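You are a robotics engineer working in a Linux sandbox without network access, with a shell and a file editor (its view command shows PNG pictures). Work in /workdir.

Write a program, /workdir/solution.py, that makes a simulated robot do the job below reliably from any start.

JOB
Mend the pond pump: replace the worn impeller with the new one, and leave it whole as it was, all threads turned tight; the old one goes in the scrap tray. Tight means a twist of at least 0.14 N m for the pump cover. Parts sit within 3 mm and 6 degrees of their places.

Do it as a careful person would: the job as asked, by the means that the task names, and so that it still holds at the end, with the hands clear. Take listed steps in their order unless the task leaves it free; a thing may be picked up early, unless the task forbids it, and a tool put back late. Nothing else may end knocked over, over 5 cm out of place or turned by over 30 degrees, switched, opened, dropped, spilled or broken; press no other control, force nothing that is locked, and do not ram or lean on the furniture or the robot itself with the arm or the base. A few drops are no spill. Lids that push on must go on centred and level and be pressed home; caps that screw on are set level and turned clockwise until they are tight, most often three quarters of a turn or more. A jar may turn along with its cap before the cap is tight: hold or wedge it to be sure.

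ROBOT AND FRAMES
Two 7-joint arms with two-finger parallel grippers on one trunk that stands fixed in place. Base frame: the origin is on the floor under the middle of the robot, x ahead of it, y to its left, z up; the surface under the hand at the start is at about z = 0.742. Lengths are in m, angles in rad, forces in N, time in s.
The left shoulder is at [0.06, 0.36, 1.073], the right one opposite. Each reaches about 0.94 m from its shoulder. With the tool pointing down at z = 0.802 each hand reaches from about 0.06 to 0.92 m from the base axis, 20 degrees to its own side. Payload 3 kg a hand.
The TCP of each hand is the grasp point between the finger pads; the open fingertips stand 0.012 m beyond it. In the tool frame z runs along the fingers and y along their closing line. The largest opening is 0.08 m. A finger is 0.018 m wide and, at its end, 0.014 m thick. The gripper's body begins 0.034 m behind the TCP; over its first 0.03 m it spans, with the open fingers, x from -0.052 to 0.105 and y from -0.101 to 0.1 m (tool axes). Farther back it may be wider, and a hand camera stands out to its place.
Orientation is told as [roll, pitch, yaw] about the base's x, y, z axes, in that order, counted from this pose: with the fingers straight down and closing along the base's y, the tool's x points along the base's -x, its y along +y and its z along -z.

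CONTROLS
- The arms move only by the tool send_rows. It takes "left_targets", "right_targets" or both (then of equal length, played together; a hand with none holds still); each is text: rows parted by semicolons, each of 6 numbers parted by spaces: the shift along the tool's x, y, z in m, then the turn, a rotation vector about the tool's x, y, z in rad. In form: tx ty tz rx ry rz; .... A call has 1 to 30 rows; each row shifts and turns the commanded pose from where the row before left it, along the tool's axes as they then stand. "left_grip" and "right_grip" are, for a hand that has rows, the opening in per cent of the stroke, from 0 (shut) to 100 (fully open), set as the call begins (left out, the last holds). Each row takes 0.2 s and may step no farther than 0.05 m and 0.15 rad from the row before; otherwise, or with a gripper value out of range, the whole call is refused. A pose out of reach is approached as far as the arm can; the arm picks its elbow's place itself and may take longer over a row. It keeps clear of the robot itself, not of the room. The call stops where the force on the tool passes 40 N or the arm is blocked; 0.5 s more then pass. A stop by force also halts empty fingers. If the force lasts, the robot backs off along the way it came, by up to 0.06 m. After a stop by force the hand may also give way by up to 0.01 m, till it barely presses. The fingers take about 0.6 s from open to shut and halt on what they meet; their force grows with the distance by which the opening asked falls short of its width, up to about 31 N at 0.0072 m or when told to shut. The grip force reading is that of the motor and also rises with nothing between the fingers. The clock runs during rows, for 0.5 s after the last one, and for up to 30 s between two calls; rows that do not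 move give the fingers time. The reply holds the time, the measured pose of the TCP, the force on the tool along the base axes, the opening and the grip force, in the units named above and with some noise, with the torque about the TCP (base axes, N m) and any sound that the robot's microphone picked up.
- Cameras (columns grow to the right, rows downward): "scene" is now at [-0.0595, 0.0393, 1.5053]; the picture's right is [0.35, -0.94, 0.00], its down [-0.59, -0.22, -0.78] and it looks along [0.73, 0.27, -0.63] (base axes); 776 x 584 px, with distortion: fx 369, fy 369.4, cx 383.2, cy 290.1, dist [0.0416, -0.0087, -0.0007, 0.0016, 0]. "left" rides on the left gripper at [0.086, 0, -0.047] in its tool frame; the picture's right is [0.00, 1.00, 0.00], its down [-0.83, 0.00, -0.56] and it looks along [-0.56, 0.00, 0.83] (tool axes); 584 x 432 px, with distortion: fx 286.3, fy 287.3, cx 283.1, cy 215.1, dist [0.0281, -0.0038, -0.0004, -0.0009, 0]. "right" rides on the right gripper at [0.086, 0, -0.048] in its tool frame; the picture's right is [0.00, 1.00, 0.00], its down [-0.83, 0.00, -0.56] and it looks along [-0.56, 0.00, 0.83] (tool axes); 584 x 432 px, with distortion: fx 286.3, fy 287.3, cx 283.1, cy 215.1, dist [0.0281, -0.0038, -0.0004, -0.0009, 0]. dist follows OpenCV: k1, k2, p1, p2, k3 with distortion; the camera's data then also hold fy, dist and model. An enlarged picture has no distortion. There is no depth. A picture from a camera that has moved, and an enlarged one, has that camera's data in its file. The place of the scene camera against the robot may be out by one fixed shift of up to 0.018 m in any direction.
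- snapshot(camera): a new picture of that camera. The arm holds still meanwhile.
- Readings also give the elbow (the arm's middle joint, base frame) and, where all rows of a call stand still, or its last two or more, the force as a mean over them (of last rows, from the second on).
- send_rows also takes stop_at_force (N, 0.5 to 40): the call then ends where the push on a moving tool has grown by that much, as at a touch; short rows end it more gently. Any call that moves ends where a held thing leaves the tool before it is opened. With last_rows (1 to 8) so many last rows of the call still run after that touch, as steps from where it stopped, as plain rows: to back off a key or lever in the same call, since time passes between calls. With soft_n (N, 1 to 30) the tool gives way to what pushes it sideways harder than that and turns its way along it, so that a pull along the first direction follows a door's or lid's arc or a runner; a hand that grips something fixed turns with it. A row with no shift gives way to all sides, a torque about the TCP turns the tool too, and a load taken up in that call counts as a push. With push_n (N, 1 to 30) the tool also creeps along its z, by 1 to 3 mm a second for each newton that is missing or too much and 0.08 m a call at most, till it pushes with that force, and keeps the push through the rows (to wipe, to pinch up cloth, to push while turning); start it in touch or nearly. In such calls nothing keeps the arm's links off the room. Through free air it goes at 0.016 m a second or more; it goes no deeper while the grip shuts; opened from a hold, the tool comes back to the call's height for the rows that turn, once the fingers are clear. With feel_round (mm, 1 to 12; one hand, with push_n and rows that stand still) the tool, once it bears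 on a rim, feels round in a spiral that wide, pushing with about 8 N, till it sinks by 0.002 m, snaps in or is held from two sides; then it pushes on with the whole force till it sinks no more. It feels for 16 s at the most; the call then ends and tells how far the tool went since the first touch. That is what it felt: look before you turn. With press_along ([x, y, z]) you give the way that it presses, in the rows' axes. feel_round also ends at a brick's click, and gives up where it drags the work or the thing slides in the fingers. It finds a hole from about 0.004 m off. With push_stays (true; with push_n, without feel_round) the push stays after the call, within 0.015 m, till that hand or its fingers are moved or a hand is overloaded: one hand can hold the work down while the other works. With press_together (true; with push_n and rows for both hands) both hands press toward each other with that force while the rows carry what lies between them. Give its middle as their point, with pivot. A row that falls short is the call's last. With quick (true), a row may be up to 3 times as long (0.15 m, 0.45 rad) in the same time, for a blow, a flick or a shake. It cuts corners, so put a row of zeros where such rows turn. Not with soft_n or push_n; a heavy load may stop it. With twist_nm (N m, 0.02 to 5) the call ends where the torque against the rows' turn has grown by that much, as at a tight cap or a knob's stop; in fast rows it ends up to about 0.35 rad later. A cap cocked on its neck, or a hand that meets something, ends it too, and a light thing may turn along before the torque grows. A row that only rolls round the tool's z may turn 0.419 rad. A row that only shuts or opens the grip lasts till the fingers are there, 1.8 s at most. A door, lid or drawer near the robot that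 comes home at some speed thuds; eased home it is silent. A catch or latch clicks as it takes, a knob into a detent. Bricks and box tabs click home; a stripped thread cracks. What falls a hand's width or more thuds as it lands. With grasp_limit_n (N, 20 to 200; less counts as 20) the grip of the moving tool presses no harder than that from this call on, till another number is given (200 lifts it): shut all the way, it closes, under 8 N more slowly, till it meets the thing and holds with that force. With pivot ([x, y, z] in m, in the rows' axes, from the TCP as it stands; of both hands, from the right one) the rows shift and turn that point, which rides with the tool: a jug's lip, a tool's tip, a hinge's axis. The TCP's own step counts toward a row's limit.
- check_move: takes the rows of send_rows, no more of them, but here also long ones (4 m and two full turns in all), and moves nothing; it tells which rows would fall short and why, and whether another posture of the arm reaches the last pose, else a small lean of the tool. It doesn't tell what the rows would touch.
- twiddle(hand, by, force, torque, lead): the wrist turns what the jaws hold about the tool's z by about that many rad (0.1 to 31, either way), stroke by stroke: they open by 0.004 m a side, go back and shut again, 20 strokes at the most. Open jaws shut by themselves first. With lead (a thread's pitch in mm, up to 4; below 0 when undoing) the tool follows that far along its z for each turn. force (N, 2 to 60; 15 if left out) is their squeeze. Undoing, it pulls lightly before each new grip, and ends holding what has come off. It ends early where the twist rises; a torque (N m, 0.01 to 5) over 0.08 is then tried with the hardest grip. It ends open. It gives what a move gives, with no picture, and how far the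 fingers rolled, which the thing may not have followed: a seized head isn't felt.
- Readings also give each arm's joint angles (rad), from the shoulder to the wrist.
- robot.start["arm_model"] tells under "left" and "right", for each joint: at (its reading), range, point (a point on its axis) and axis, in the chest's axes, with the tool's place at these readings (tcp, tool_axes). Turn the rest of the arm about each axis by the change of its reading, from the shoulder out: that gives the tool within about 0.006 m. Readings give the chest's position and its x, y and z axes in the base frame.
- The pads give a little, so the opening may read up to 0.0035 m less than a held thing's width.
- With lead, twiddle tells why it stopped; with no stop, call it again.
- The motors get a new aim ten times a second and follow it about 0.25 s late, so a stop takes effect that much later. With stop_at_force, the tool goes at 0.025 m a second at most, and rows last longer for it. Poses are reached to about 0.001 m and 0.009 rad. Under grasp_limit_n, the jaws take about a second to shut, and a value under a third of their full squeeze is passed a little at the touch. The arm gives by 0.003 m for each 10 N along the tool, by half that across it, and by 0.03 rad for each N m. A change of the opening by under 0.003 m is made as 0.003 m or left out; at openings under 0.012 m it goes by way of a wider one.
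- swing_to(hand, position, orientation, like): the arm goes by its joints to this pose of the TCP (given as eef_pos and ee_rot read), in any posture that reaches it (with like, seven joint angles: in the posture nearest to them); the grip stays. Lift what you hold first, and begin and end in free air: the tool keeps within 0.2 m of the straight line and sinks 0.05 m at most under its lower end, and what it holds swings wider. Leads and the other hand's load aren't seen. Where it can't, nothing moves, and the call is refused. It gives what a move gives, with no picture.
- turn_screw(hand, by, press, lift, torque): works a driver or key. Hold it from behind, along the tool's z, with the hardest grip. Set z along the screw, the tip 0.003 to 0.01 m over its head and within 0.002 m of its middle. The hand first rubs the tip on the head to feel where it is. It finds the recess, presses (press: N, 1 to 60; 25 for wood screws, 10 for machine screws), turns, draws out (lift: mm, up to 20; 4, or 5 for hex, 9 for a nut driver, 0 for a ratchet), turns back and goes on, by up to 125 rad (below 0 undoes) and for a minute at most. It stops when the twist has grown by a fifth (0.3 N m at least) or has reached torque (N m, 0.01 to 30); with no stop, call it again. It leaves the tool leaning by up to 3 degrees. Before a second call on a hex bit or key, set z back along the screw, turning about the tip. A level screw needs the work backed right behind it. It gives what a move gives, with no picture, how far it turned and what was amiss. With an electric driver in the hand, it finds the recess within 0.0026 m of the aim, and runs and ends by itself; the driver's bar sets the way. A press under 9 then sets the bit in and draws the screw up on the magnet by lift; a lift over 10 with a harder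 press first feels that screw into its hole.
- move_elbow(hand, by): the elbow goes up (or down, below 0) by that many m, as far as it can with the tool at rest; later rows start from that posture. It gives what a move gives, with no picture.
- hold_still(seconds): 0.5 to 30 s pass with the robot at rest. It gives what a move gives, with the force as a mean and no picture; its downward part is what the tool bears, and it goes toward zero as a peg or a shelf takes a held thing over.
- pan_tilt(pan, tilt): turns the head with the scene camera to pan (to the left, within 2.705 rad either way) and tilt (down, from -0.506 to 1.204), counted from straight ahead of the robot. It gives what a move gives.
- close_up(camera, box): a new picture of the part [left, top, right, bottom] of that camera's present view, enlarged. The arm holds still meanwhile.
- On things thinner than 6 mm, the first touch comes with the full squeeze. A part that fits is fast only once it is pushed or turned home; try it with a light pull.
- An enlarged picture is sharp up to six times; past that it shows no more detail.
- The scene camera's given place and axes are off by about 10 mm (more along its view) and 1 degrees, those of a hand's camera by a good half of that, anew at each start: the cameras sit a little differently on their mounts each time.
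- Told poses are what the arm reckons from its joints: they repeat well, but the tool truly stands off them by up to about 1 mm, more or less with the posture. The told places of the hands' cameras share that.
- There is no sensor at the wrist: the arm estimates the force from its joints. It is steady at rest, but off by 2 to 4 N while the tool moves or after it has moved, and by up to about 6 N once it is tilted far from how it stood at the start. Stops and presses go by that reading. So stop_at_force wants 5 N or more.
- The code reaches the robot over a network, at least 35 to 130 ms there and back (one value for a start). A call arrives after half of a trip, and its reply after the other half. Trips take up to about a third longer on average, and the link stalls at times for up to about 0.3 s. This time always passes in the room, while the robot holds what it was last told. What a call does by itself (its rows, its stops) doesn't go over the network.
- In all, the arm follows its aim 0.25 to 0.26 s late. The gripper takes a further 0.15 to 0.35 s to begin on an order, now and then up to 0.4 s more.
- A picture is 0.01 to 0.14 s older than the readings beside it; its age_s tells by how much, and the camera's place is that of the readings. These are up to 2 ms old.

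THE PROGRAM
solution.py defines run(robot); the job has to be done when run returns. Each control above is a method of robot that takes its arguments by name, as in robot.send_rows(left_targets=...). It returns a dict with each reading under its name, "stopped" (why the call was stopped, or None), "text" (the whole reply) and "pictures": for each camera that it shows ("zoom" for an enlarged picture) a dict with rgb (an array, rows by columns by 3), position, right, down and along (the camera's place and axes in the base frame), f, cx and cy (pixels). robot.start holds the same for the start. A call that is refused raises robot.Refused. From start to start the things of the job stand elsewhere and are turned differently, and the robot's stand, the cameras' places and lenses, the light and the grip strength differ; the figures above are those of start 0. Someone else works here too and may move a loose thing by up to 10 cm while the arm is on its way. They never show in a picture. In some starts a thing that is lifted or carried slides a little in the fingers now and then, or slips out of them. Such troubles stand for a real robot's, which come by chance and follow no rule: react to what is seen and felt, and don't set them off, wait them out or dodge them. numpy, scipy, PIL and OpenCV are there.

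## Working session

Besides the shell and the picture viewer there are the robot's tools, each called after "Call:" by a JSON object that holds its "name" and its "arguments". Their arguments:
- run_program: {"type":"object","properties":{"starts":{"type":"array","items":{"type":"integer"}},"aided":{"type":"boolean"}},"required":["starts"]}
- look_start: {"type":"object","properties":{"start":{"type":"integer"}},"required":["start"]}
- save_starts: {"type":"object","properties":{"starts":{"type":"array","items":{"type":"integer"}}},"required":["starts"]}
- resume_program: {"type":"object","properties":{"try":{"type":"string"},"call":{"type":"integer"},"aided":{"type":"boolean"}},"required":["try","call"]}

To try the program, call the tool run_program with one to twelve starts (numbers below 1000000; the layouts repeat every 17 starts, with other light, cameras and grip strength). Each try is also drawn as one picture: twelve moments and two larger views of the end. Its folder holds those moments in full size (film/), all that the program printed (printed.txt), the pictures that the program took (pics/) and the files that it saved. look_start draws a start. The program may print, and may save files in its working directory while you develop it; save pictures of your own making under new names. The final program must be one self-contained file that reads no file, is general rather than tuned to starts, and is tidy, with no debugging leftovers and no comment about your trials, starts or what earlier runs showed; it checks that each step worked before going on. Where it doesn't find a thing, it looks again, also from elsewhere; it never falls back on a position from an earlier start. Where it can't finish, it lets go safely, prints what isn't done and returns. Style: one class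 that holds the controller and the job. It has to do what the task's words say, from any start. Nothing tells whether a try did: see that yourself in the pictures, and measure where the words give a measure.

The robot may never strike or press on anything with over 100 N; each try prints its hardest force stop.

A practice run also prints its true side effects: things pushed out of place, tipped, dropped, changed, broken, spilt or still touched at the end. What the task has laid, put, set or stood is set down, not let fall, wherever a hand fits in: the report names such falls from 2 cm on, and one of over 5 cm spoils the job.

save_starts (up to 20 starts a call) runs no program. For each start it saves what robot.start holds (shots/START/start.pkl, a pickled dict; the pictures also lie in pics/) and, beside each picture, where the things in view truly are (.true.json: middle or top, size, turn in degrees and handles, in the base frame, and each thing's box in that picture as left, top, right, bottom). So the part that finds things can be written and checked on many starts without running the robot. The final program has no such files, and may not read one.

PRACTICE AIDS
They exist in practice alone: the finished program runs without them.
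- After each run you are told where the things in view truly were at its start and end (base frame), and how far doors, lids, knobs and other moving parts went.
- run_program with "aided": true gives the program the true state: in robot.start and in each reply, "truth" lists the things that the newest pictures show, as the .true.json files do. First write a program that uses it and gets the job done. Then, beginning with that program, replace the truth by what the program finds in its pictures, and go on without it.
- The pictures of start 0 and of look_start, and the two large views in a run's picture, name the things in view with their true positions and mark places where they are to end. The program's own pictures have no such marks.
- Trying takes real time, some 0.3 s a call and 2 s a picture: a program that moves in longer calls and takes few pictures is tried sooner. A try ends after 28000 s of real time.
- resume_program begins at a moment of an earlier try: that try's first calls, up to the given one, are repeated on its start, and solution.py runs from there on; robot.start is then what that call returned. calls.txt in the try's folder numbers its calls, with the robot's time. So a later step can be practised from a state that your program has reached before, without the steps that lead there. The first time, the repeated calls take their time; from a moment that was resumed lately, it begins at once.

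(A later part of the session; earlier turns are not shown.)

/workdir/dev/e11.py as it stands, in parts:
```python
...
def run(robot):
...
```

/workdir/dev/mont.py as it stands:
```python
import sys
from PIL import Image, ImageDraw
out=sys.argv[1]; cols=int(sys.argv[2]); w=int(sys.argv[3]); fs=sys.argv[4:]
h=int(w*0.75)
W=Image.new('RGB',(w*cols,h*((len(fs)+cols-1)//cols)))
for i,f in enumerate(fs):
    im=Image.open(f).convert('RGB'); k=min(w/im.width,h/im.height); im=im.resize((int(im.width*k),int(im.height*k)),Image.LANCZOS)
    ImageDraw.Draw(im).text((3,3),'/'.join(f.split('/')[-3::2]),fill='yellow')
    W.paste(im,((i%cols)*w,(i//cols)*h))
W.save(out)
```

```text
truly, at the start (base frame, m): new impeller middle [0.617, -0.279, 0.769], turned -108.0 degrees; filter ring middle [0.72, -0.05, 0.862], turned -90.0 degrees; pump cover middle [0.72, -0.05, 0.847], turned -90.0 degrees; strainer cage middle [0.72, -0.05, 0.851], turned -90.0 degrees; scrap tray top [0.592, 0.197, 0.746], turned -89.0 degrees; scrap tray middle [0.592, 0.197, 0.757], turned -89.0 degrees; spares holder middle [0.783, -0.238, 0.76], turned -72.0 degrees
truly, at the end (base frame, m): new impeller middle [0.617, -0.279, 0.769], turned -108.0 degrees; filter ring middle [0.46, 0.09, 0.754], turned -90.0 degrees; pump cover middle [0.7, -0.429, 0.765], turned -90.0 degrees; strainer cage middle [0.561, -0.05, 0.77], turned -90.0 degrees; worn impeller middle [0.441, 0.25, 0.769], turned -93.0 degrees; scrap tray top [0.592, 0.197, 0.746], turned -89.0 degrees
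5, -0.09] gap 0.0559 45.0 stop  ['heard: pop']
   lifted strainer cage t 68.8 true [0.72, -0.049, 0.923] tilt 0 in tool mm [-0.   0.1  7.2] gap 0.0559 45.4
   carried strainer cage t 72.8 true [0.56, -0.05, 0.789] tilt 0 in tool mm [-0.3  0.3  7.2] gap 0.0559 44.9
** CHANGED hover filter ring strainer cage [ 0.56  -0.05   0.789] [ 0.561 -0.05   0.77 ] tilt 0
   around filter ring t 85.5 true [0.72, -0.05, 0.862] tilt 0 in tool mm [ 0.  -0.2  4.9] gap 0.0681 0.1
   lifted filter ring t 91.2 true [0.719, -0.05, 0.904] tilt 0 in tool mm [0.6 0.4 5.3] gap 0.0467 22.5
   carried filter ring t 96.0 true [0.46, 0.091, 0.774] tilt 0 in tool mm [0.3 0.1 5.1] gap 0.0467 22.1
** CHANGED hover pump cover filter ring [0.46  0.091 0.774] [0.46  0.09  0.754] tilt 0
   around pump cover t 109.7 true [0.72, -0.05, 0.847] tilt 0 in tool mm [-0.1 -0.4 -4.9] gap 0.0676 0.0
undone t 150.1 p [0.72, -0.0498, 0.8504] e [0.  0.2 8.4] r [0.007, 0.0, -2.091] F [-1.2, -1.0, -0.9] T [0.03, -0.14, -0.03] gap 0.0471 27.0 stop it has come off its thread and is still held ['fingers rolled: -10.472', 'strokes: 4']
   lifted pump cover t 151.9 true [0.72, -0.05, 0.904] tilt 1 in tool mm [-0.3  0.8 -4.4] gap 0.0471 43.7
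   carried pump cover t 159.8 true [0.7, -0.429, 0.786] tilt 1 in tool mm [ 0.5  0.3 -4.9] gap 0.0471 44.7
** CHANGED hover worn impeller pump cover [ 0.7   -0.429  0.786] [ 0.7   -0.429  0.765] tilt 0
   around worn impeller t 175.3 true [0.72, -0.05, 0.818] tilt 0 in tool mm [-0.   0.  23.8] gap 0.0522 0.1
   lifted worn impeller t 180.5 true [0.72, -0.05, 0.886] tilt 0 in tool mm [ 0.5 -0.2 24.1] gap 0.0304 17.0
!! move t 185.7 p [0.4404, 0.2494, 0.8123] e [0. 0. 0.] r [0.0, -0.002, -0.002] F [-0.3, -0.4, 0.7] T [0.21, -0.05, 0.02] gap 0.0265 0.0 stop stopped in row 5 (right hand): the held thing left the tool; the comma []
      stopped in row 5 (right hand): the held thing left the tool; the commanded pose is now the measured one
LOST worn impeller
at t 185.7 p [0.4404, 0.2494, 0.8123] e [0. 0. 0.] r [0.0, -0.002, -0.002] F [-0.3, -0.4, 0.7] T [0.21, -0.05, 0.02] gap 0.0265 0.0 stop stopped in row 5 (right hand): the held thing left the tool; the comma []
after t 188.3 p [0.4404, 0.2494, 0.8124] e [0.  0.  0.1] r [0.0, -0.002, -0.002] F [-0.4, -0.5, 0.6] T [0.22, -0.06, 0.01] gap 0.0 17.9 stop  []
   TRUE worn impeller [0.441, 0.25, 0.769] [0.031, 0.031, 0.053] -93.0 0 [0.742, 0.795]
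   TRUE worn impeller [0.441, 0.25, 0.769] [0.031, 0.031, 0.053] -93.0 0 [0.742, 0.795]

start 14: the program ran to its end; ended at 359 s after 193 calls; force stops 0; side effects: none; picture: runs/017_start14/film.png
truly, at the start (base frame, m): new impeller middle [0.593, -0.24, 0.769], turned 1.0 degrees; filter ring middle [0.72, -0.1, 0.862], turned -90.0 degrees; pump cover middle [0.72, -0.1, 0.847], turned -90.0 degrees; strainer cage middle [0.72, -0.1, 0.851], turned -90.0 degrees; scrap tray top [0.747, 0.122, 0.746], turned -60.0 degrees; spares holder middle [0.705, -0.266, 0.76], turned -105.0 degrees; scrap tray middle [0.747, 0.122, 0.757], turned -60.0 degrees
truly, at the end (base frame, m): filter ring middle [0.72, -0.101, 0.862], turned -96.0 degrees; pump cover middle [0.72, -0.1, 0.847], turned 88.0 degrees; strainer cage middle [0.72, -0.1, 0.851], turned -90.0 degrees; worn impeller middle [0.6, -0.4, 0.769], turned -90.0 degrees; scrap tray top [0.747, 0.122, 0.746], turned -60.0 degrees
and): the force on the tool changed by as mu []
   inserted pump cover t 235.3 true [0.72, -0.1, 0.85] tilt 0 in tool mm [-0.1  0.4 -5.3] gap 0.0469 35.1
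tight t 292.6 p [0.7198, -0.1005, 0.8422] e [-0.2 -0.5 -2.8] r [0.004, 0.004, 0.681] F [-0.5, 0.2, 0.5] T [0.0, -0.07, -0.14] gap 0.071 0.0 stop the twist at the wrist rose to the torque asked for ['fingers rolled: 9.599', 'strokes: 6']
   seated pump cover t 296.5 true [0.72, -0.1, 0.847] tilt 0 in tool mm [-0.1  0.1 72.5] gap 0.071 0.1
   around filter ring t 305.3 true [0.58, 0.08, 0.754] tilt 0 in tool mm [-0.5  0.   4.9] gap 0.0682 0.1
   lifted filter ring t 310.6 true [0.579, 0.081, 0.904] tilt 0 in tool mm [0.3 0.2 5.4] gap 0.0406 2.6
   over filter ring t 315.1 true [0.719, -0.1, 0.889] tilt 0 in tool mm [ 0.5 -0.1  6. ] gap 0.0406 2.4
** relaxed filter ring t 316.9 true [0.72, -0.1, 0.862] tilt 0 in tool mm [-0.2  0.3 32.9] gap 0.0446 0.0
inserted t 318.9 p [0.7204, -0.1003, 0.8827] e [0. 0. 0.] r [0.002, -0.005, 0.007] F [0.4, -0.7, -1.4] T [0.09, 0.1, -0.33] gap 0.0448 1.1 stop stopped in row 6 (right hand): the force on the tool changed by as muc []
** inserted filter ring t 318.9 true [0.72, -0.101, 0.868] tilt 1 in tool mm [ 0.5 -0.7 14.7] gap 0.0448 1.1
   seated filter ring t 322.1 true [0.72, -0.101, 0.862] tilt 0 in tool mm [-0.5 -1.2 58.6] gap 0.0678 0.0
   around strainer cage t 330.2 true [0.561, -0.08, 0.77] tilt 0 in tool mm [-0.1  0.4  6.2] gap 0.0798 0.0
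   lifted strainer cage t 335.3 true [0.561, -0.081, 0.935] tilt 0 in tool mm [0.3 0.2 5.4] gap 0.056 34.6
   over strainer cage t 339.4 true [0.719, -0.099, 0.912] tilt 0 in tool mm [1.1 0.5 5.8] gap 0.056 34.7
inserted t 343.8 p [0.7207, -0.0998, 0.8581] e [0. 0. 0.] r [-0.004, -0.004, -0.002] F [0.9, -0.6, 1.6] T [0.11, 0.13, -0.06] gap 0.056 35.1 stop stopped in row 18 (right hand): the force on the tool changed by as mu []
push t 346.4 p [0.7207, -0.1004, 0.8564] e [0. 0. 0.] r [-0.002, -0.012, -0.004] F [-9.6, -8.4, 27.5] T [0.16, 0.5, 0.04] gap 0.056 34.9 stop  ['heard: snap']
unload t 348.1 p [0.7207, -0.1004, 0.8564] e [ 0.1 -0.  -8. ] r [-0.002, -0.011, -0.004] F [-5.7, -5.1, 14.3] T [0.19, -0.03, -0.1] gap 0.056 35.3 stop  []
   inserted strainer cage t 348.1 true [0.72, -0.1, 0.851] tilt 0 in tool mm [0.8 0.4 5.4] gap 0.056 35.3
   seated strainer cage t 352.1 true [0.72, -0.1, 0.851] tilt 0 in tool mm [ 0.4 -0.7 61.3] gap 0.08 0.1
   TRUE strainer cage [0.72, -0.1, 0.851] [0.056, 0.056, 0.056] -90.0 0 [0.823, 0.879]

start 15: the program ran to its end; ended at 218 s after 116 calls; force stops 0; side effects: none; picture: runs/017_start15/film.png
truly, at the start (base frame, m): new impeller middle [0.748, 0.041, 0.769], turned -78.0 degrees; filter ring middle [0.72, -0.05, 0.862], turned -90.0 degrees; pump cover middle [0.72, -0.05, 0.847], turned -90.0 degrees; strainer cage middle [0.72, -0.05, 0.851], turned -90.0 degrees; scrap tray top [0.653, 0.231, 0.746], turned -104.0 degrees; scrap tray middle [0.653, 0.231, 0.757], turned -104.0 degrees; spares holder middle [0.73, -0.217, 0.76], turned -56.0 degrees
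truly, at the end (base frame, m): new impeller middle [0.67, 0.062, 0.755], turned -100.0 degrees; filter ring middle [0.563, -0.21, 0.754], turned -90.0 degrees; pump cover middle [0.541, 0.111, 0.765], turned -90.0 degrees; strainer cage middle [0.561, -0.05, 0.77], turned -90.0 degrees; worn impeller middle [0.639, -0.35, 0.769], turned -89.0 degrees; scrap tray top [0.653, 0.231, 0.746], turned -104.0 degrees
.05, 0.79] tilt 1 in tool mm [-0.1 -0.2  7.3] gap 0.056 40.8
** CHANGED hover filter ring strainer cage [ 0.56 -0.05  0.79] [ 0.561 -0.05   0.77 ] tilt 0
   around filter ring t 88.2 true [0.72, -0.05, 0.862] tilt 0 in tool mm [ 0.7 -0.   4. ] gap 0.0679 0.1
** lifted filter ring t 93.2 true [0.722, -0.05, 0.895] tilt 10 in tool mm [-2.2 -0.2 16. ] gap 0.0458 18.5
** carried filter ring t 97.8 true [0.562, -0.209, 0.763] tilt 10 in tool mm [-1.8 -0.  15.3] gap 0.0458 18.2
** CHANGED hover pump cover filter ring [ 0.562 -0.209  0.763] [ 0.563 -0.21   0.754] tilt 0
   around pump cover t 111.1 true [0.72, -0.05, 0.847] tilt 0 in tool mm [ 0.3  0.1 -5. ] gap 0.0679 0.0
undone t 150.9 p [0.7205, -0.0508, 0.8505] e [ 0.5 -0.8  8.5] r [-0.002, -0.004, -2.094] F [0.2, -0.4, -2.1] T [0.17, -0.19, 0.01] gap 0.0476 25.7 stop it has come off its thread and is still held ['fingers rolled: -10.472', 'strokes: 4']
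   lifted pump cover t 152.7 true [0.72, -0.05, 0.904] tilt 0 in tool mm [ 0.2 -0.1 -3.8] gap 0.0476 41.0
   carried pump cover t 160.2 true [0.541, 0.11, 0.786] tilt 0 in tool mm [-1.1  0.1 -4.6] gap 0.0476 41.2
** CHANGED hover worn impeller pump cover [0.541 0.11  0.786] [0.541 0.111 0.765] tilt 0
   around worn impeller t 174.1 true [0.72, -0.05, 0.818] tilt 0 in tool mm [ 0.1 -0.8 24.4] gap 0.0516 0.0
   lifted worn impeller t 179.1 true [0.72, -0.05, 0.885] tilt 1 in tool mm [-0.1 -0.5 25.2] gap 0.0302 19.9
   carried worn impeller t 183.9 true [0.64, -0.35, 0.788] tilt 1 in tool mm [ 0.2 -0.7 25.5] gap 0.0302 19.9
** CHANGED middle worn impeller [ 0.64  -0.35   0.788] [ 0.639 -0.35   0.769] tilt 0
!! moved new impeller [0.748 0.041] {'name': 'new impeller', 'centre': [0.67, 0.062, 0.755], 'size': [0.031, 0.031, 0.053], 'yaw': -100.0, 'tilt': 81, 'foot_top_z': [0.731, 0.78]}
lying {'name': 'new impeller', 'centre': [0.67, 0.062, 0.755], 'size': [0.031, 0.031, 0.053], 'yaw': -100.0, 'tilt': 81, 'foot_top_z': [0.731, 0.78]}
LOST new impeller
at t 206.4 p [0.6699, 0.0614, 0.8462] e [-0.1 -0.6 -0.8] r [0.002, 0.002, -0.002] F [0.3, 0.0, -1.1] T [-0.01, -0.06, -0.01] gap 0.0522 0.1 stop  ['1.02 times; it has an f, cx and cy of its own']
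after t 209.4 p [0.6699, 0.0615, 0.8466] e [-0.1 -0.5 -0.4] r [0.002, 0.002, -0.002] F [0.4, 0.1, -1.4] T [-0.02, -0.06, -0.01] gap 0.0522 0.1 stop  []
   TRUE new impeller [0.67, 0.062, 0.755] [0.031, 0.031, 0.053] -100.0 81 [0.731, 0.78]
   TRUE new impeller [0.67, 0.062, 0.755] [0.031, 0.031, 0.053] -100.0 81 [0.731, 0.78]

start 16: the program ran to its end; ended at 369 s after 192 calls; force stops 0; side effects: none; picture: runs/017_start16/film.png
truly, at the start (base frame, m): new impeller middle [0.625, -0.23, 0.769], turned -34.0 degrees; filter ring middle [0.57, -0.1, 0.862], turned -90.0 degrees; pump cover middle [0.57, -0.1, 0.847], turned -90.0 degrees; strainer cage middle [0.57, -0.1, 0.851], turned -90.0 degrees; scrap tray top [0.614, 0.178, 0.746], turned -62.0 degrees; spares holder middle [0.491, -0.263, 0.76], turned -95.0 degrees; scrap tray middle [0.614, 0.178, 0.757], turned -62.0 degrees; pond pump leaflet middle [0.85, 0.0, 0.875], turned -94.0 degrees
truly, at the end (base frame, m): new impeller middle [0.57, -0.101, 0.818], turned -34.0 degrees; filter ring middle [0.57, -0.1, 0.862], turned -100.0 degrees; pump cover middle [0.57, -0.1, 0.847], turned 86.0 degrees; strainer cage middle [0.57, -0.1, 0.851], turned -90.0 degrees; worn impeller middle [0.371, 0.28, 0.769], turned -90.0 degrees; scrap tray top [0.614, 0.178, 0.746], turned -62.0 degrees; spares holder middle [0.491, -0.263, 0.76], turned -95.0 degrees
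0.2] T [-0.19, -0.08, -0.1] gap 0.0468 36.6 stop stopped in row 10 (right hand): the force on the tool changed by as mu []
   inserted pump cover t 245.2 true [0.57, -0.1, 0.85] tilt 0 in tool mm [-0.1 -0.6 -4.3] gap 0.0468 36.6
tight t 301.9 p [0.5702, -0.0992, 0.8422] e [ 0.2  0.8 -2.8] r [0.004, -0.002, 0.85] F [-0.5, 1.7, 0.1] T [-0.18, -0.25, -0.28] gap 0.0708 0.0 stop the twist at the wrist rose to the torque asked for ['fingers rolled: 9.163', 'strokes: 6']
   seated pump cover t 306.0 true [0.57, -0.1, 0.847] tilt 0 in tool mm [ 0.4 -0.4 72.5] gap 0.0708 0.0
   around filter ring t 313.7 true [0.451, 0.139, 0.754] tilt 0 in tool mm [-0.   0.2  5.2] gap 0.0678 0.1
   lifted filter ring t 319.1 true [0.452, 0.138, 0.905] tilt 0 in tool mm [-0.4 -0.5  5.1] gap 0.0408 2.6
   over filter ring t 324.1 true [0.57, -0.1, 0.89] tilt 0 in tool mm [ 0.3 -0.4  4.7] gap 0.0408 3.0
** relaxed filter ring t 326.0 true [0.57, -0.1, 0.862] tilt 0 in tool mm [ 0.3 -0.4 32.7] gap 0.0448 0.0
inserted t 328.8 p [0.5708, -0.0994, 0.866] e [ 0.5  0.2 -0. ] r [0.0, 0.0, 0.002] F [0.3, 0.1, 0.9] T [-0.01, -0.13, -0.21] gap 0.0451 1.0 stop  []
   inserted filter ring t 328.8 true [0.57, -0.1, 0.862] tilt 0 in tool mm [ 0.8 -0.6  4. ] gap 0.0451 1.0
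   seated filter ring t 332.4 true [0.57, -0.1, 0.862] tilt 0 in tool mm [-0.3  0.2 57.8] gap 0.068 0.0
   around strainer cage t 340.4 true [0.431, -0.021, 0.77] tilt 0 in tool mm [-0.1  0.4  6.4] gap 0.08 0.1
   lifted strainer cage t 345.1 true [0.431, -0.021, 0.935] tilt 0 in tool mm [ 0.  -0.4  6.2] gap 0.056 36.4
   over strainer cage t 349.5 true [0.57, -0.101, 0.912] tilt 0 in tool mm [ 0.  -1.2  5.9] gap 0.056 37.3
inserted t 353.8 p [0.5706, -0.0992, 0.8586] e [0. 0. 0.] r [0.0, 0.0, 0.0] F [-0.6, 1.3, 0.2] T [-0.12, -0.13, -0.11] gap 0.056 37.4 stop stopped in row 17 (right hand): the force on the tool changed by as mu []
push t 356.4 p [0.5703, -0.0994, 0.8574] e [0. 0. 0.] r [0.0, -0.003, 0.0] F [-11.4, -5.2, 28.2] T [-0.21, -0.02, -0.15] gap 0.056 37.2 stop  ['heard: snap']
unload t 358.3 p [0.5703, -0.0994, 0.8574] e [ 0.  0. -8.] r [0.0, -0.003, 0.0] F [-6.1, -2.0, 13.0] T [-0.16, -0.16, -0.17] gap 0.056 37.4 stop  []
   inserted strainer cage t 358.3 true [0.57, -0.1, 0.851] tilt 0 in tool mm [ 0.3 -0.6  6.4] gap 0.056 37.4
   seated strainer cage t 362.4 true [0.57, -0.1, 0.851] tilt 0 in tool mm [-0.3  0.4 63.1] gap 0.08 0.1
   TRUE strainer cage [0.57, -0.1, 0.851] [0.056, 0.056, 0.056] -90.0 0 [0.823, 0.879]

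start 1: the program ran to its end; ended at 352 s after 188 calls; force stops 0; side effects: none; picture: runs/017_start1/film.png
truly, at the start (base frame, m): new impeller middle [0.816, -0.241, 0.769], turned 70.0 degrees; filter ring middle [0.77, -0.1, 0.862], turned -90.0 degrees; pump cover middle [0.77, -0.1, 0.847], turned -90.0 degrees; strainer cage middle [0.77, -0.1, 0.851], turned -90.0 degrees; scrap tray top [0.674, 0.157, 0.746], turned -72.0 degrees; spares holder middle [0.667, -0.293, 0.76], turned -67.0 degrees; scrap tray middle [0.674, 0.157, 0.757], turned -72.0 degrees
truly, at the end (base frame, m): new impeller middle [0.77, -0.1, 0.818], turned 70.0 degrees; filter ring middle [0.77, -0.101, 0.862], turned -90.0 degrees; pump cover middle [0.77, -0.1, 0.847], turned 88.0 degrees; strainer cage middle [0.77, -0.1, 0.851], turned -90.0 degrees; worn impeller middle [0.511, -0.22, 0.769], turned -90.0 degrees; scrap tray top [0.674, 0.157, 0.746], turned -72.0 degrees
e tool changed by as muc []
   inserted pump cover t 232.5 true [0.77, -0.1, 0.85] tilt 0 in tool mm [ 0.   0.2 -4.7] gap 0.0469 40.5
tight t 287.3 p [0.7699, -0.1004, 0.8421] e [-0.1 -0.4 -2.9] r [-0.002, 0.0, 0.803] F [0.4, -0.4, -0.7] T [0.09, 0.08, -0.03] gap 0.0711 0.0 stop the twist at the wrist rose to the torque asked for ['fingers rolled: 9.268', 'strokes: 6']
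   seated pump cover t 291.1 true [0.77, -0.1, 0.847] tilt 0 in tool mm [ 0.4 -0.2 73.3] gap 0.0711 0.1
   around filter ring t 299.0 true [0.529, 0.041, 0.754] tilt 0 in tool mm [ 0.3 -0.2  5.3] gap 0.0682 0.0
** lifted filter ring t 303.9 true [0.529, 0.039, 0.904] tilt 0 in tool mm [ 0.5 -2.4  5.5] gap 0.0396 2.5
** over filter ring t 308.4 true [0.769, -0.103, 0.89] tilt 0 in tool mm [ 0.5 -2.7  4.9] gap 0.0396 2.5
** relaxed filter ring t 310.4 true [0.77, -0.101, 0.862] tilt 0 in tool mm [-0.4 -0.5 32.9] gap 0.0447 0.1
inserted t 312.6 p [0.7703, -0.1002, 0.8808] e [0. 0. 0.] r [-0.008, -0.002, -0.005] F [0.3, -1.2, 3.5] T [-0.13, 0.07, -0.19] gap 0.0447 0.2 stop stopped in row 7 (right hand): the force on the tool changed by as muc []
** inserted filter ring t 312.6 true [0.77, -0.101, 0.86] tilt 0 in tool mm [ 0.3 -0.6 20.8] gap 0.0447 0.2
   seated filter ring t 316.3 true [0.77, -0.101, 0.862] tilt 0 in tool mm [-0.3 -0.9 57.5] gap 0.0678 0.1
   around strainer cage t 323.8 true [0.61, -0.1, 0.77] tilt 0 in tool mm [-0.5 -0.   6.8] gap 0.0796 0.1
   lifted strainer cage t 328.3 true [0.61, -0.1, 0.933] tilt 0 in tool mm [-0.2 -0.   7. ] gap 0.0561 40.5
   over strainer cage t 332.5 true [0.77, -0.099, 0.912] tilt 0 in tool mm [-0.2  0.3  6.3] gap 0.0561 40.1
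inserted t 337.0 p [0.7701, -0.1003, 0.8587] e [0. 0. 0.] r [0.0, 0.0, -0.004] F [-1.3, -0.1, 1.2] T [-0.13, 0.04, 0.01] gap 0.0561 39.5 stop stopped in row 18 (right hand): the force on the tool changed by as mu []
push t 339.5 p [0.7697, -0.1002, 0.8576] e [0. 0. 0.] r [-0.002, -0.01, -0.003] F [-20.3, -6.7, 30.5] T [-0.23, 0.02, 0.08] gap 0.0561 40.0 stop  ['heard: snap']
unload t 341.3 p [0.7697, -0.1002, 0.8576] e [ 0.1 -0.  -8. ] r [-0.002, -0.009, -0.003] F [-12.6, -4.1, 16.6] T [-0.15, 0.37, 0.0] gap 0.0561 39.7 stop  []
   inserted strainer cage t 341.3 true [0.77, -0.1, 0.851] tilt 0 in tool mm [-0.2  0.2  6.6] gap 0.0561 39.7
   seated strainer cage t 345.7 true [0.77, -0.1, 0.851] tilt 0 in tool mm [ 0.5  0.3 60.8] gap 0.0801 0.1
   TRUE strainer cage [0.77, -0.1, 0.851] [0.056, 0.056, 0.056] -90.0 0 [0.823, 0.879]
```

```bash
cd /workdir; for s in 1 6 7 8 9 10 11 12 13 14 15 16; do echo "== $s"; grep -E '^(\*\*|!!|LOST)' runs/017_start$s/printed.txt | grep -vE 'relaxed|inserted filter|0\.7[789][0-9]? *\] \[.* 0\.7[567][0-9 ]*\] tilt 0' | cut -c1-170 | head -8; done; grep -h "lifted filter ring" runs/017*/printed.txt | awk '{print $(NF-1),$NF}' | tr '\n' ';'
```

```text
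== 1
** lifted filter ring t 303.9 true [0.529, 0.039, 0.904] tilt 0 in tool mm [ 0.5 -2.4  5.5] gap 0.0396 2.5
** over filter ring t 308.4 true [0.769, -0.103, 0.89] tilt 0 in tool mm [ 0.5 -2.7  4.9] gap 0.0396 2.5
== 6
!! move t 92.2 p [0.7699, 0.0, 0.9107] e [0. 0. 0.] r [0.002, 0.002, 0.0] F [0.2, 1.7, -1.3] T [-0.06, 0.06, -0.02] gap 0.0365 0.0 stop stopped in row 6 (right hand): the
LOST filter ring
== 7
== 8
** lifted filter ring t 307.9 true [0.61, 0.11, 0.754] tilt 0 in tool mm [  0.5   0.  156.3] gap 0.0466 0.1
** over filter ring t 312.4 true [0.61, 0.11, 0.754] tilt 0 in tool mm [160.2 160.6 140.6] gap 0.0466 0.0
!! move t 315.6 p [0.8267, -0.109, 0.8944] e [0. 0. 0.] r [0.0, -0.003, 0.0] F [0.0, 1.8, 1.5] T [-0.09, -0.04, -0.07] gap 0.0437 0.0 stop  ['right hand out of reach, app
!! move t 316.3 p [0.8279, -0.1116, 0.8946] e [0. 0. 0.] r [0.0, -0.002, 0.0] F [0.3, 0.8, 1.2] T [0.03, -0.1, 0.0] gap 0.0437 0.1 stop  ['right hand out of reach, approa
== 9
== 10
== 11
** lifted filter ring t 94.3 true [0.621, 0.001, 0.902] tilt 1 in tool mm [-0.3  0.6  7.6] gap 0.046 20.5
** carried filter ring t 99.0 true [0.53, 0.22, 0.772] tilt 2 in tool mm [-0.1  0.2  7.7] gap 0.046 19.9
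== 12
** lifted filter ring t 309.2 true [0.639, -0.221, 0.903] tilt 0 in tool mm [0.4 0.2 7. ] gap 0.0399 7.1
** over filter ring t 313.6 true [0.72, 0.0, 0.886] tilt 1 in tool mm [ 0.5 -0.4  8.9] gap 0.0391 5.3
!! move t 334.5 p [0.5013, 0.0795, 0.9403] e [0. 0. 0.] r [0.007, 0.002, -0.004] F [-0.7, 1.7, 0.9] T [-0.09, 0.11, -0.12] gap 0.046 0.0 stop stopped in row 10 (right han
LOST strainer cage
== 13
!! move t 185.7 p [0.4404, 0.2494, 0.8123] e [0. 0. 0.] r [0.0, -0.002, -0.002] F [-0.3, -0.4, 0.7] T [0.21, -0.05, 0.02] gap 0.0265 0.0 stop stopped in row 5 (right hand
LOST worn impeller
== 14
== 15
** lifted filter ring t 93.2 true [0.722, -0.05, 0.895] tilt 10 in tool mm [-2.2 -0.2 16. ] gap 0.0458 18.5
** carried filter ring t 97.8 true [0.562, -0.209, 0.763] tilt 10 in tool mm [-1.8 -0.  15.3] gap 0.0458 18.2
** CHANGED hover pump cover filter ring [ 0.562 -0.209  0.763] [ 0.563 -0.21   0.754] tilt 0
!! moved new impeller [0.748 0.041] {'name': 'new impeller', 'centre': [0.67, 0.062, 0.755], 'size': [0.031, 0.031, 0.053], 'yaw': -100.0, 'tilt': 81, 'foot_top_z': [0.73
LOST new impeller
== 16
0.0462 22.4;0.0396 2.5;0.0462 17.3;0.0408 1.5;0.046 20.5;0.04 3.1;0.0461 21.4;0.0399 7.1;0.0467 22.5;0.0461 21.0;0.0406 2.6;0.0458 18.5;0.0466 20.0;0.0408 2.6;0.0466 19.9;0.0405 2.6;0.046 20.2;0.0466 0.1;0.0466 22.6;0.0401 2.3;
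```

```bash
cd /workdir; python3 -c "
import json,pickle
L=json.load(open('runs/017_start8/log.json'))
for l in L:
    if 'ring' in l['tag']: print(l['n'],l['tag'],l['st']['right_joint angles'],l['st']['right_eef_pos'],l['st']['right_ft_force'],l['st']['right_finger_gap'])
s=pickle.load(open('shots/0/start.pkl','rb'))
print(s['arm_model']['right'])
L=json.load(open('runs/017_start15/log.json'))
for l in L:
    print(l['n'],l['tag'],[t['centre'] for t in l['truth'] if t['name']=='new impeller'])
"; sed -n '/ 29[5-9]\.\| 30[0-9]\./p' runs/017_start8/calls.txt; grep -n "stops so far" runs/017_start8/printed.txt | head -2 | cut -c1-200;  grep -n "ring" runs/017_start8/printed.txt | cut -c1-200
```

```text
17 hover filter ring [0.368, 0.897, 0.075, 1.049, -0.065, 1.196, 0.436] [0.7694, -0.0501, 0.9355] [-0.9, 0.2, 1.2] 0.0679
18 around filter ring [0.37, 0.986, 0.07, 1.07, -0.068, 1.089, 0.438] [0.7698, -0.0499, 0.8664] [-2.1, 2.1, 2.3] 0.0679
19 lifted filter ring [0.37, 0.932, 0.072, 1.056, -0.063, 1.157, 0.443] [0.7702, -0.05, 0.9094] [-0.1, 1.6, 1.5] 0.046
20 carried filter ring [0.63, 0.939, 0.098, 1.405, -0.103, 0.803, 0.761] [0.61, 0.1106, 0.7784] [-0.6, 1.5, 1.9] 0.046
44 hover filter ring [0.693, 0.843, 0.017, 1.438, -0.014, 0.864, 0.712] [0.6099, 0.1097, 0.8267] [-1.3, -0.1, 2.1] 0.0681
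45 close filter ring [0.693, 0.843, 0.017, 1.438, -0.014, 0.864, 0.712] [0.6099, 0.1097, 0.8267] [-1.3, -0.1, 2.1] 0.0681
46 around filter ring [0.698, 0.972, 0.012, 1.396, -0.019, 0.77, 0.719] [0.6098, 0.1104, 0.7594] [1.1, -0.6, 1.9] 0.0681
47 lifted filter ring [0.695, 0.71, 0.017, 1.442, -0.019, 0.988, 0.719] [0.6097, 0.1103, 0.9103] [1.0, 0.3, 2.6] 0.0466
48 over filter ring [0.419, 0.949, -0.016, 1.061, 0.014, 1.134, 0.403] [0.7706, -0.0506, 0.8941] [0.1, -0.4, 2.2] 0.0466
49 relaxed filter ring [0.421, 0.941, -0.017, 1.077, 0.014, 1.122, 0.405] [0.7702, -0.0507, 0.8945] [0.6, -0.1, 3.0] 0.0437
50 inserted filter ring [0.318, 1.276, -0.016, 0.541, 0.014, 1.321, 0.311] [0.8284, -0.1116, 0.8656] [0.0, 1.7, 1.5] 0.0437
51 seated filter ring [0.417, 0.913, -0.009, 1.058, 0.005, 1.168, 0.41] [0.7699, -0.0496, 0.9206] [0.5, 1.2, -1.0] 0.0676
{'at': [0.233, 0.0555, 0.08325, 1.9977, -0.00524, 1.08891, 0.3187], 'range': [[-2.86234, 2.86234], [-1.72788, 1.72788], [-2.86234, 2.86234], [0.10472, 3.03687], [-2.86234, 2.86234], [-0.57596, 3.12414], [-3.64774, 2.07694]], 'point': [[0.06, -0.36, 0.0], [0.06, -0.36, 0.0], [0.0771, -0.356, 0.3155], [0.1553, -0.3303, 0.3109], [0.5149, -0.2122, 0.206], [0.5149, -0.2122, 0.206], [0.5984, -0.1846, 0.0989]], 'axis': [[0.0, 0.0, 1.0], [-0.2309, 0.973, 0.0], [0.054, 0.0128, 0.9985], [-0.3109, 0.9504, 0.0046], [0.8414, 0.2775, -0.4637], [-0.3133, 0.9497, 0.0], [-0.0003, -0.0001, -1.0]], 'slides': [False, False, False, False, False, False, False], 'tcp': [0.5984, -0.1846, -0.0011], 'tool_axes': [[-1.0, 0.0, 0.0003], [0.0, 1.0, -0.0001], [-0.0003, -0.0001, -1.0]]}
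0 survey [[0.748, 0.041, 0.769]]
1 calib [[0.748, 0.041, 0.769]]
2 calib [[0.748, 0.041, 0.769]]
3 calib [[0.748, 0.041, 0.769]]
4 calib [[0.748, 0.041, 0.769]]
5 calib [[0.748, 0.041, 0.769]]
6 calib [[0.748, 0.041, 0.769]]
7 calib [[0.748, 0.041, 0.769]]
8 calib [[0.748, 0.041, 0.769]]
9 calib [[0.748, 0.041, 0.769]]
10 calib [[0.748, 0.041, 0.769]]
11 calib [[0.748, 0.041, 0.769]]
12 calib [[0.748, 0.041, 0.769]]
13 hover strainer cage [[0.748, 0.041, 0.769]]
14 around strainer cage [[0.748, 0.041, 0.769]]
15 lifted strainer cage [[0.748, 0.041, 0.769]]
16 carried strainer cage [[0.748, 0.041, 0.769]]
17 hover filter ring [[0.748, 0.041, 0.769]]
18 around filter ring [[0.748, 0.041, 0.769]]
19 lifted filter ring [[0.748, 0.041, 0.769]]
20 carried filter ring [[0.748, 0.041, 0.769]]
21 hover pump cover [[0.748, 0.041, 0.769]]
22 around pump cover [[0.748, 0.041, 0.769]]
23 lifted pump cover [[0.748, 0.041, 0.769]]
24 carried pump cover [[0.748, 0.041, 0.769]]
25 hover worn impeller [[0.748, 0.041, 0.769]]
26 around worn impeller [[0.748, 0.041, 0.769]]
27 lifted worn impeller [[0.748, 0.041, 0.769]]
28 carried worn impeller [[0.748, 0.041, 0.769]]
29 middle [[0.748, 0.041, 0.769]]
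30 hover new impeller [[0.67, 0.062, 0.755]]
31 hover new impeller [[0.67, 0.062, 0.755]]
32 lost new impeller [[0.67, 0.062, 0.755]]
33 end [[0.67, 0.062, 0.755]]
143 295.4 s send_rows
144 295.5 s close_up
145 296.6 s send_rows
146 298.8 s send_rows
147 300.3 s send_rows
148 300.3 s close_up
149 300.6 s close_up
150 302.5 s send_rows
151 303.5 s send_rows
152 303.5 s close_up
153 305.5 s send_rows
154 307.9 s send_rows
155 307.9 s close_up
36:!! move t 315.6 p [0.8267, -0.109, 0.8944] e [0. 0. 0.] r [0.0, -0.003, 0.0] F [0.0, 1.8, 1.5] T [-0.09, -0.04, -0.07] gap 0.0437 0.0 stop  ['right hand out of reach, approached as far as the arm c
38:!! move t 316.3 p [0.8279, -0.1116, 0.8946] e [0. 0. 0.] r [0.0, -0.002, 0.0] F [0.3, 0.8, 1.2] T [0.03, -0.1, 0.0] gap 0.0437 0.1 stop  ['right hand out of reach, approached as far as the arm can:
5:** CHANGED hover filter ring strainer cage [ 0.61 -0.05  0.79] [ 0.61 -0.05  0.77] tilt 0
6:   around filter ring t 83.8 true [0.77, -0.05, 0.862] tilt 0 in tool mm [-0.2 -0.1  4.4] gap 0.0679 0.1
7:   lifted filter ring t 88.5 true [0.77, -0.05, 0.904] tilt 0 in tool mm [0.2 0.  5.4] gap 0.046 20.2
8:   carried filter ring t 93.0 true [0.61, 0.11, 0.772] tilt 0 in tool mm [-0.  -0.6  6.4] gap 0.046 20.6
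9:** CHANGED hover pump cover filter ring [0.61  0.11  0.772] [0.61  0.11  0.754] tilt 0
32:   around filter ring t 303.5 true [0.61, 0.11, 0.754] tilt 0 in tool mm [-0.2 -0.4  5.4] gap 0.0681 0.0
33:** lifted filter ring t 307.9 true [0.61, 0.11, 0.754] tilt 0 in tool mm [  0.5   0.  156.3] gap 0.0466 0.1
34:** over filter ring t 312.4 true [0.61, 0.11, 0.754] tilt 0 in tool mm [160.2 160.6 140.6] gap 0.0466 0.0
35:** relaxed filter ring t 314.0 true [0.61, 0.11, 0.754] tilt 0 in tool mm [160.6 160.7 140. ] gap 0.0437 0.2
41:** inserted filter ring t 318.7 true [0.61, 0.11, 0.754] tilt 0 in tool mm [218.7 221.6 110.9] gap 0.0437 0.0
42:   seated filter ring t 322.6 true [0.61, 0.11, 0.754] tilt 0 in tool mm [160.4 159.6 166.1] gap 0.0676 0.0
```

```bash
cd /workdir; python3 dev/mont.py /tmp/m1.png 4 480 runs/017_start{1,6,7,8,9,10,11,12,13,14,15,16}/d000.png
```

```text
(no output)
```

View /tmp/m1.png

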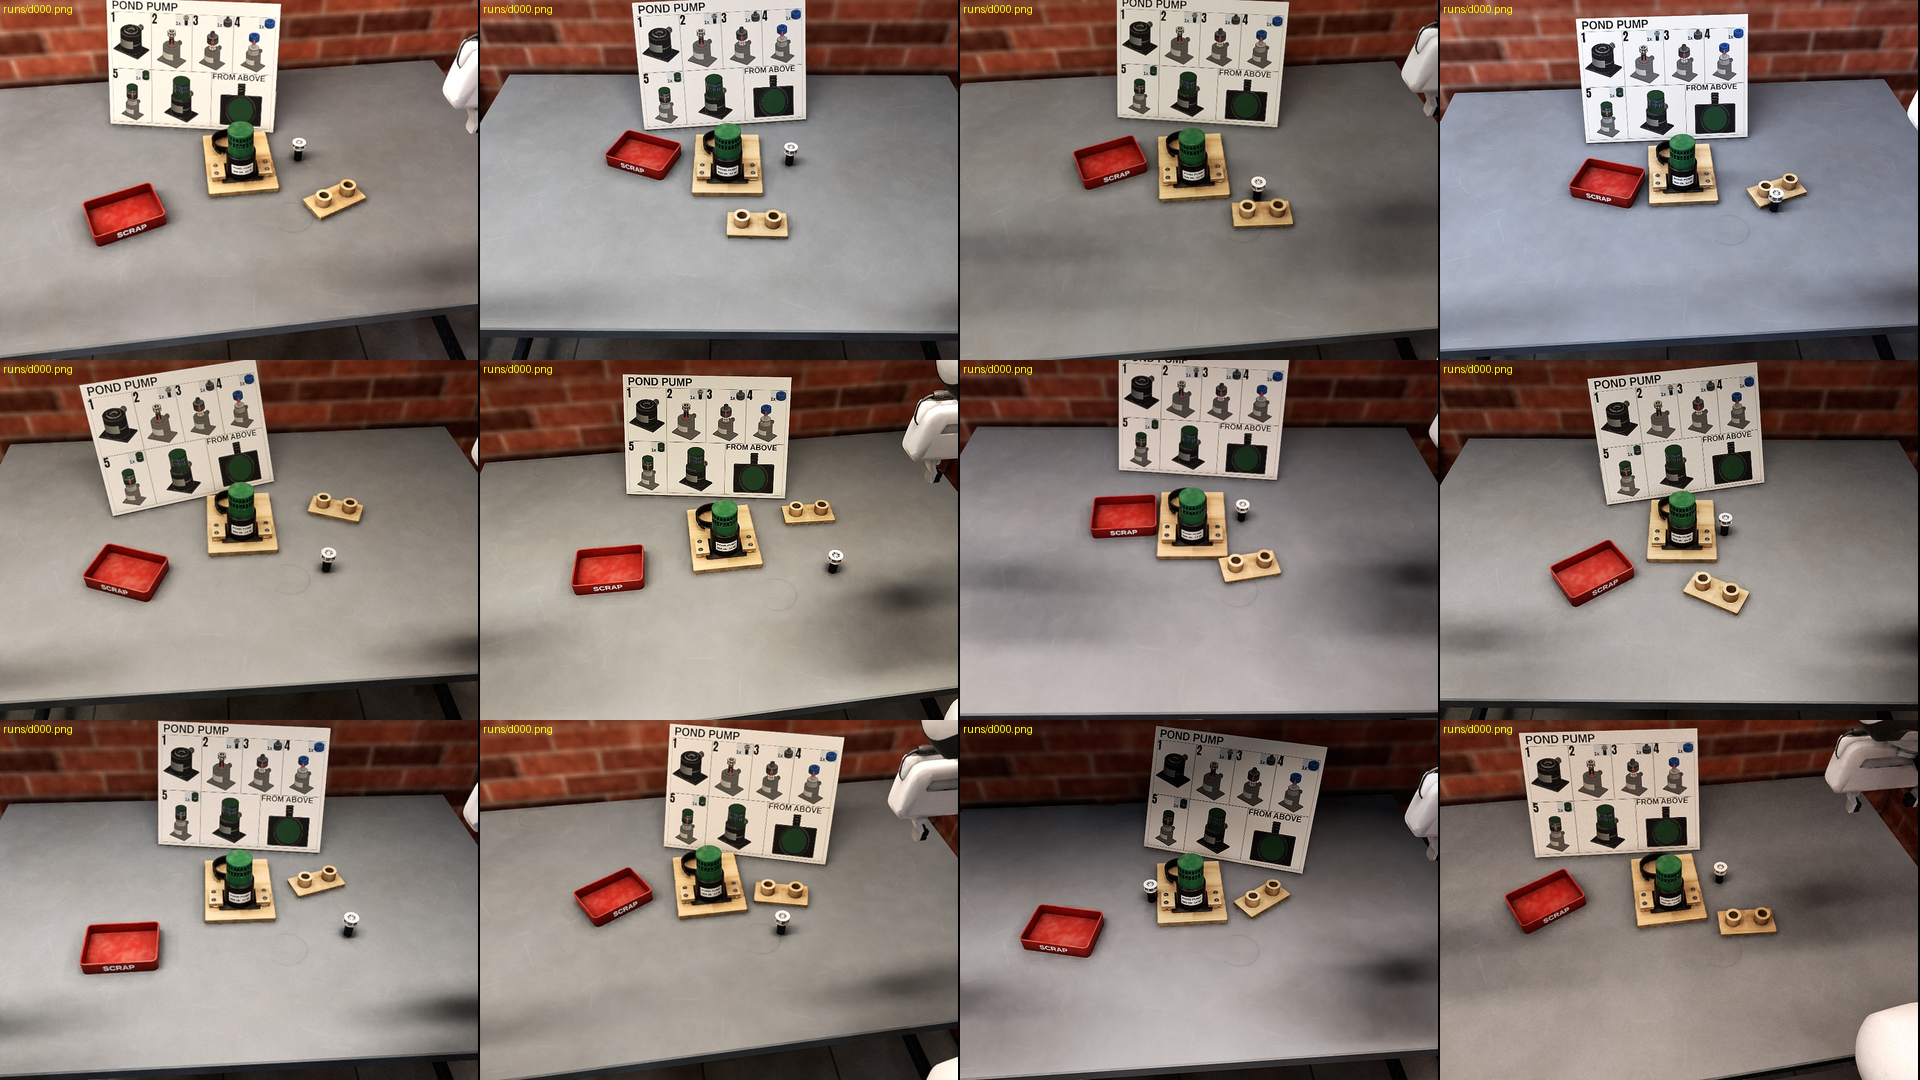

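```bash
cd /workdir; python3 dev/mont.py /tmp/m1.png 4 440 runs/017_start7/d0{07,08,09,10,13,14,15,17,21,25,26,27}.png
```

```text
(no output)
```

View /tmp/m1.png

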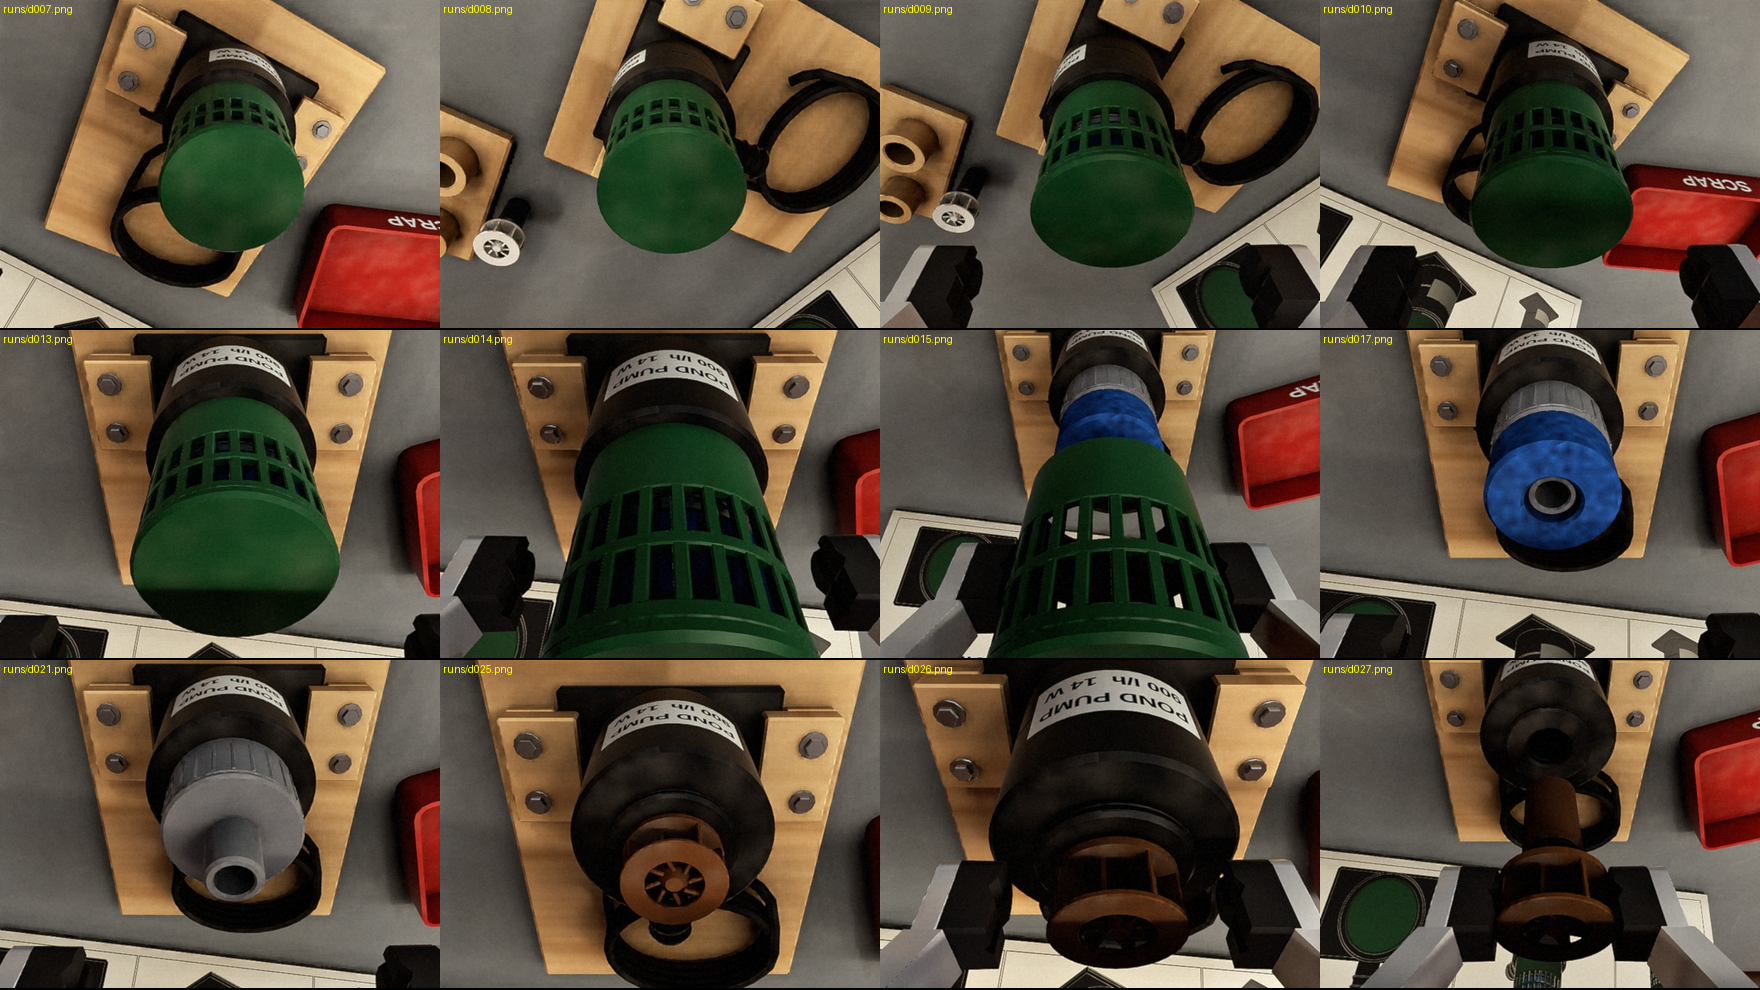

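```bash
cd /workdir; cat > dev/ds.py <<'EOF'
import json,glob,numpy as np
from PIL import Image
def load(pat='runs/01[57]_start*'):
    out=[]
    for r in sorted(glob.glob('/workdir/'+pat)):
        try: L=json.load(open(r+'/log.json'))
        except Exception: continue
        for l in L:
            l['run']=r.split('/')[-1]; l['file']=r+'/d%03d.png'%l['n']; out.append(l)
    return out
def picture(l):
    p={k:(np.array(v) if isinstance(v,list) else v) for k,v in l['pic'].items()}
    p['rgb']=np.array(Image.open(l['file']).convert('RGB')); return p
EOF
python3 - <<'EOF'
import sys; sys.path.insert(0,'/workdir/dev')
import ds,subprocess
D=ds.load()
fs=[];seen=set()
for l in D:
    if l['tag'] in('close pump cover',): fs.append(l['file']); seen.add(l['run'])
for l in D:
    if l['tag']=='hover pump cover' and l['run'] not in seen: fs.append(l['file']); seen.add(l['run'])
fs+= [l['file'] for l in D if l['tag'].startswith('lost')]
print([f.split('/')[-2] for f in fs])
subprocess.run(['python3','/workdir/dev/mont.py','/tmp/m1.png','6','320']+fs)
print(D[5]['pic'])
EOF
```

```text
['015_start4', '015_start5', '017_start1', '017_start10', '017_start11', '017_start12', '017_start14', '017_start16', '017_start7', '017_start8', '017_start9', '017_start13', '017_start15', '015_start4', '017_start12', '017_start13', '017_start15', '017_start6']
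{'position': [0.6792, -0.077, 0.9515], 'right': [-0.8924, 0.4512, -0.0003], 'down': [0.3731, 0.7384, 0.5619], 'along': [0.2538, 0.5013, -0.8273], 'f': 391.9, 'cx': 292.1, 'cy': 175.5, 'age_s': 0.019}
```

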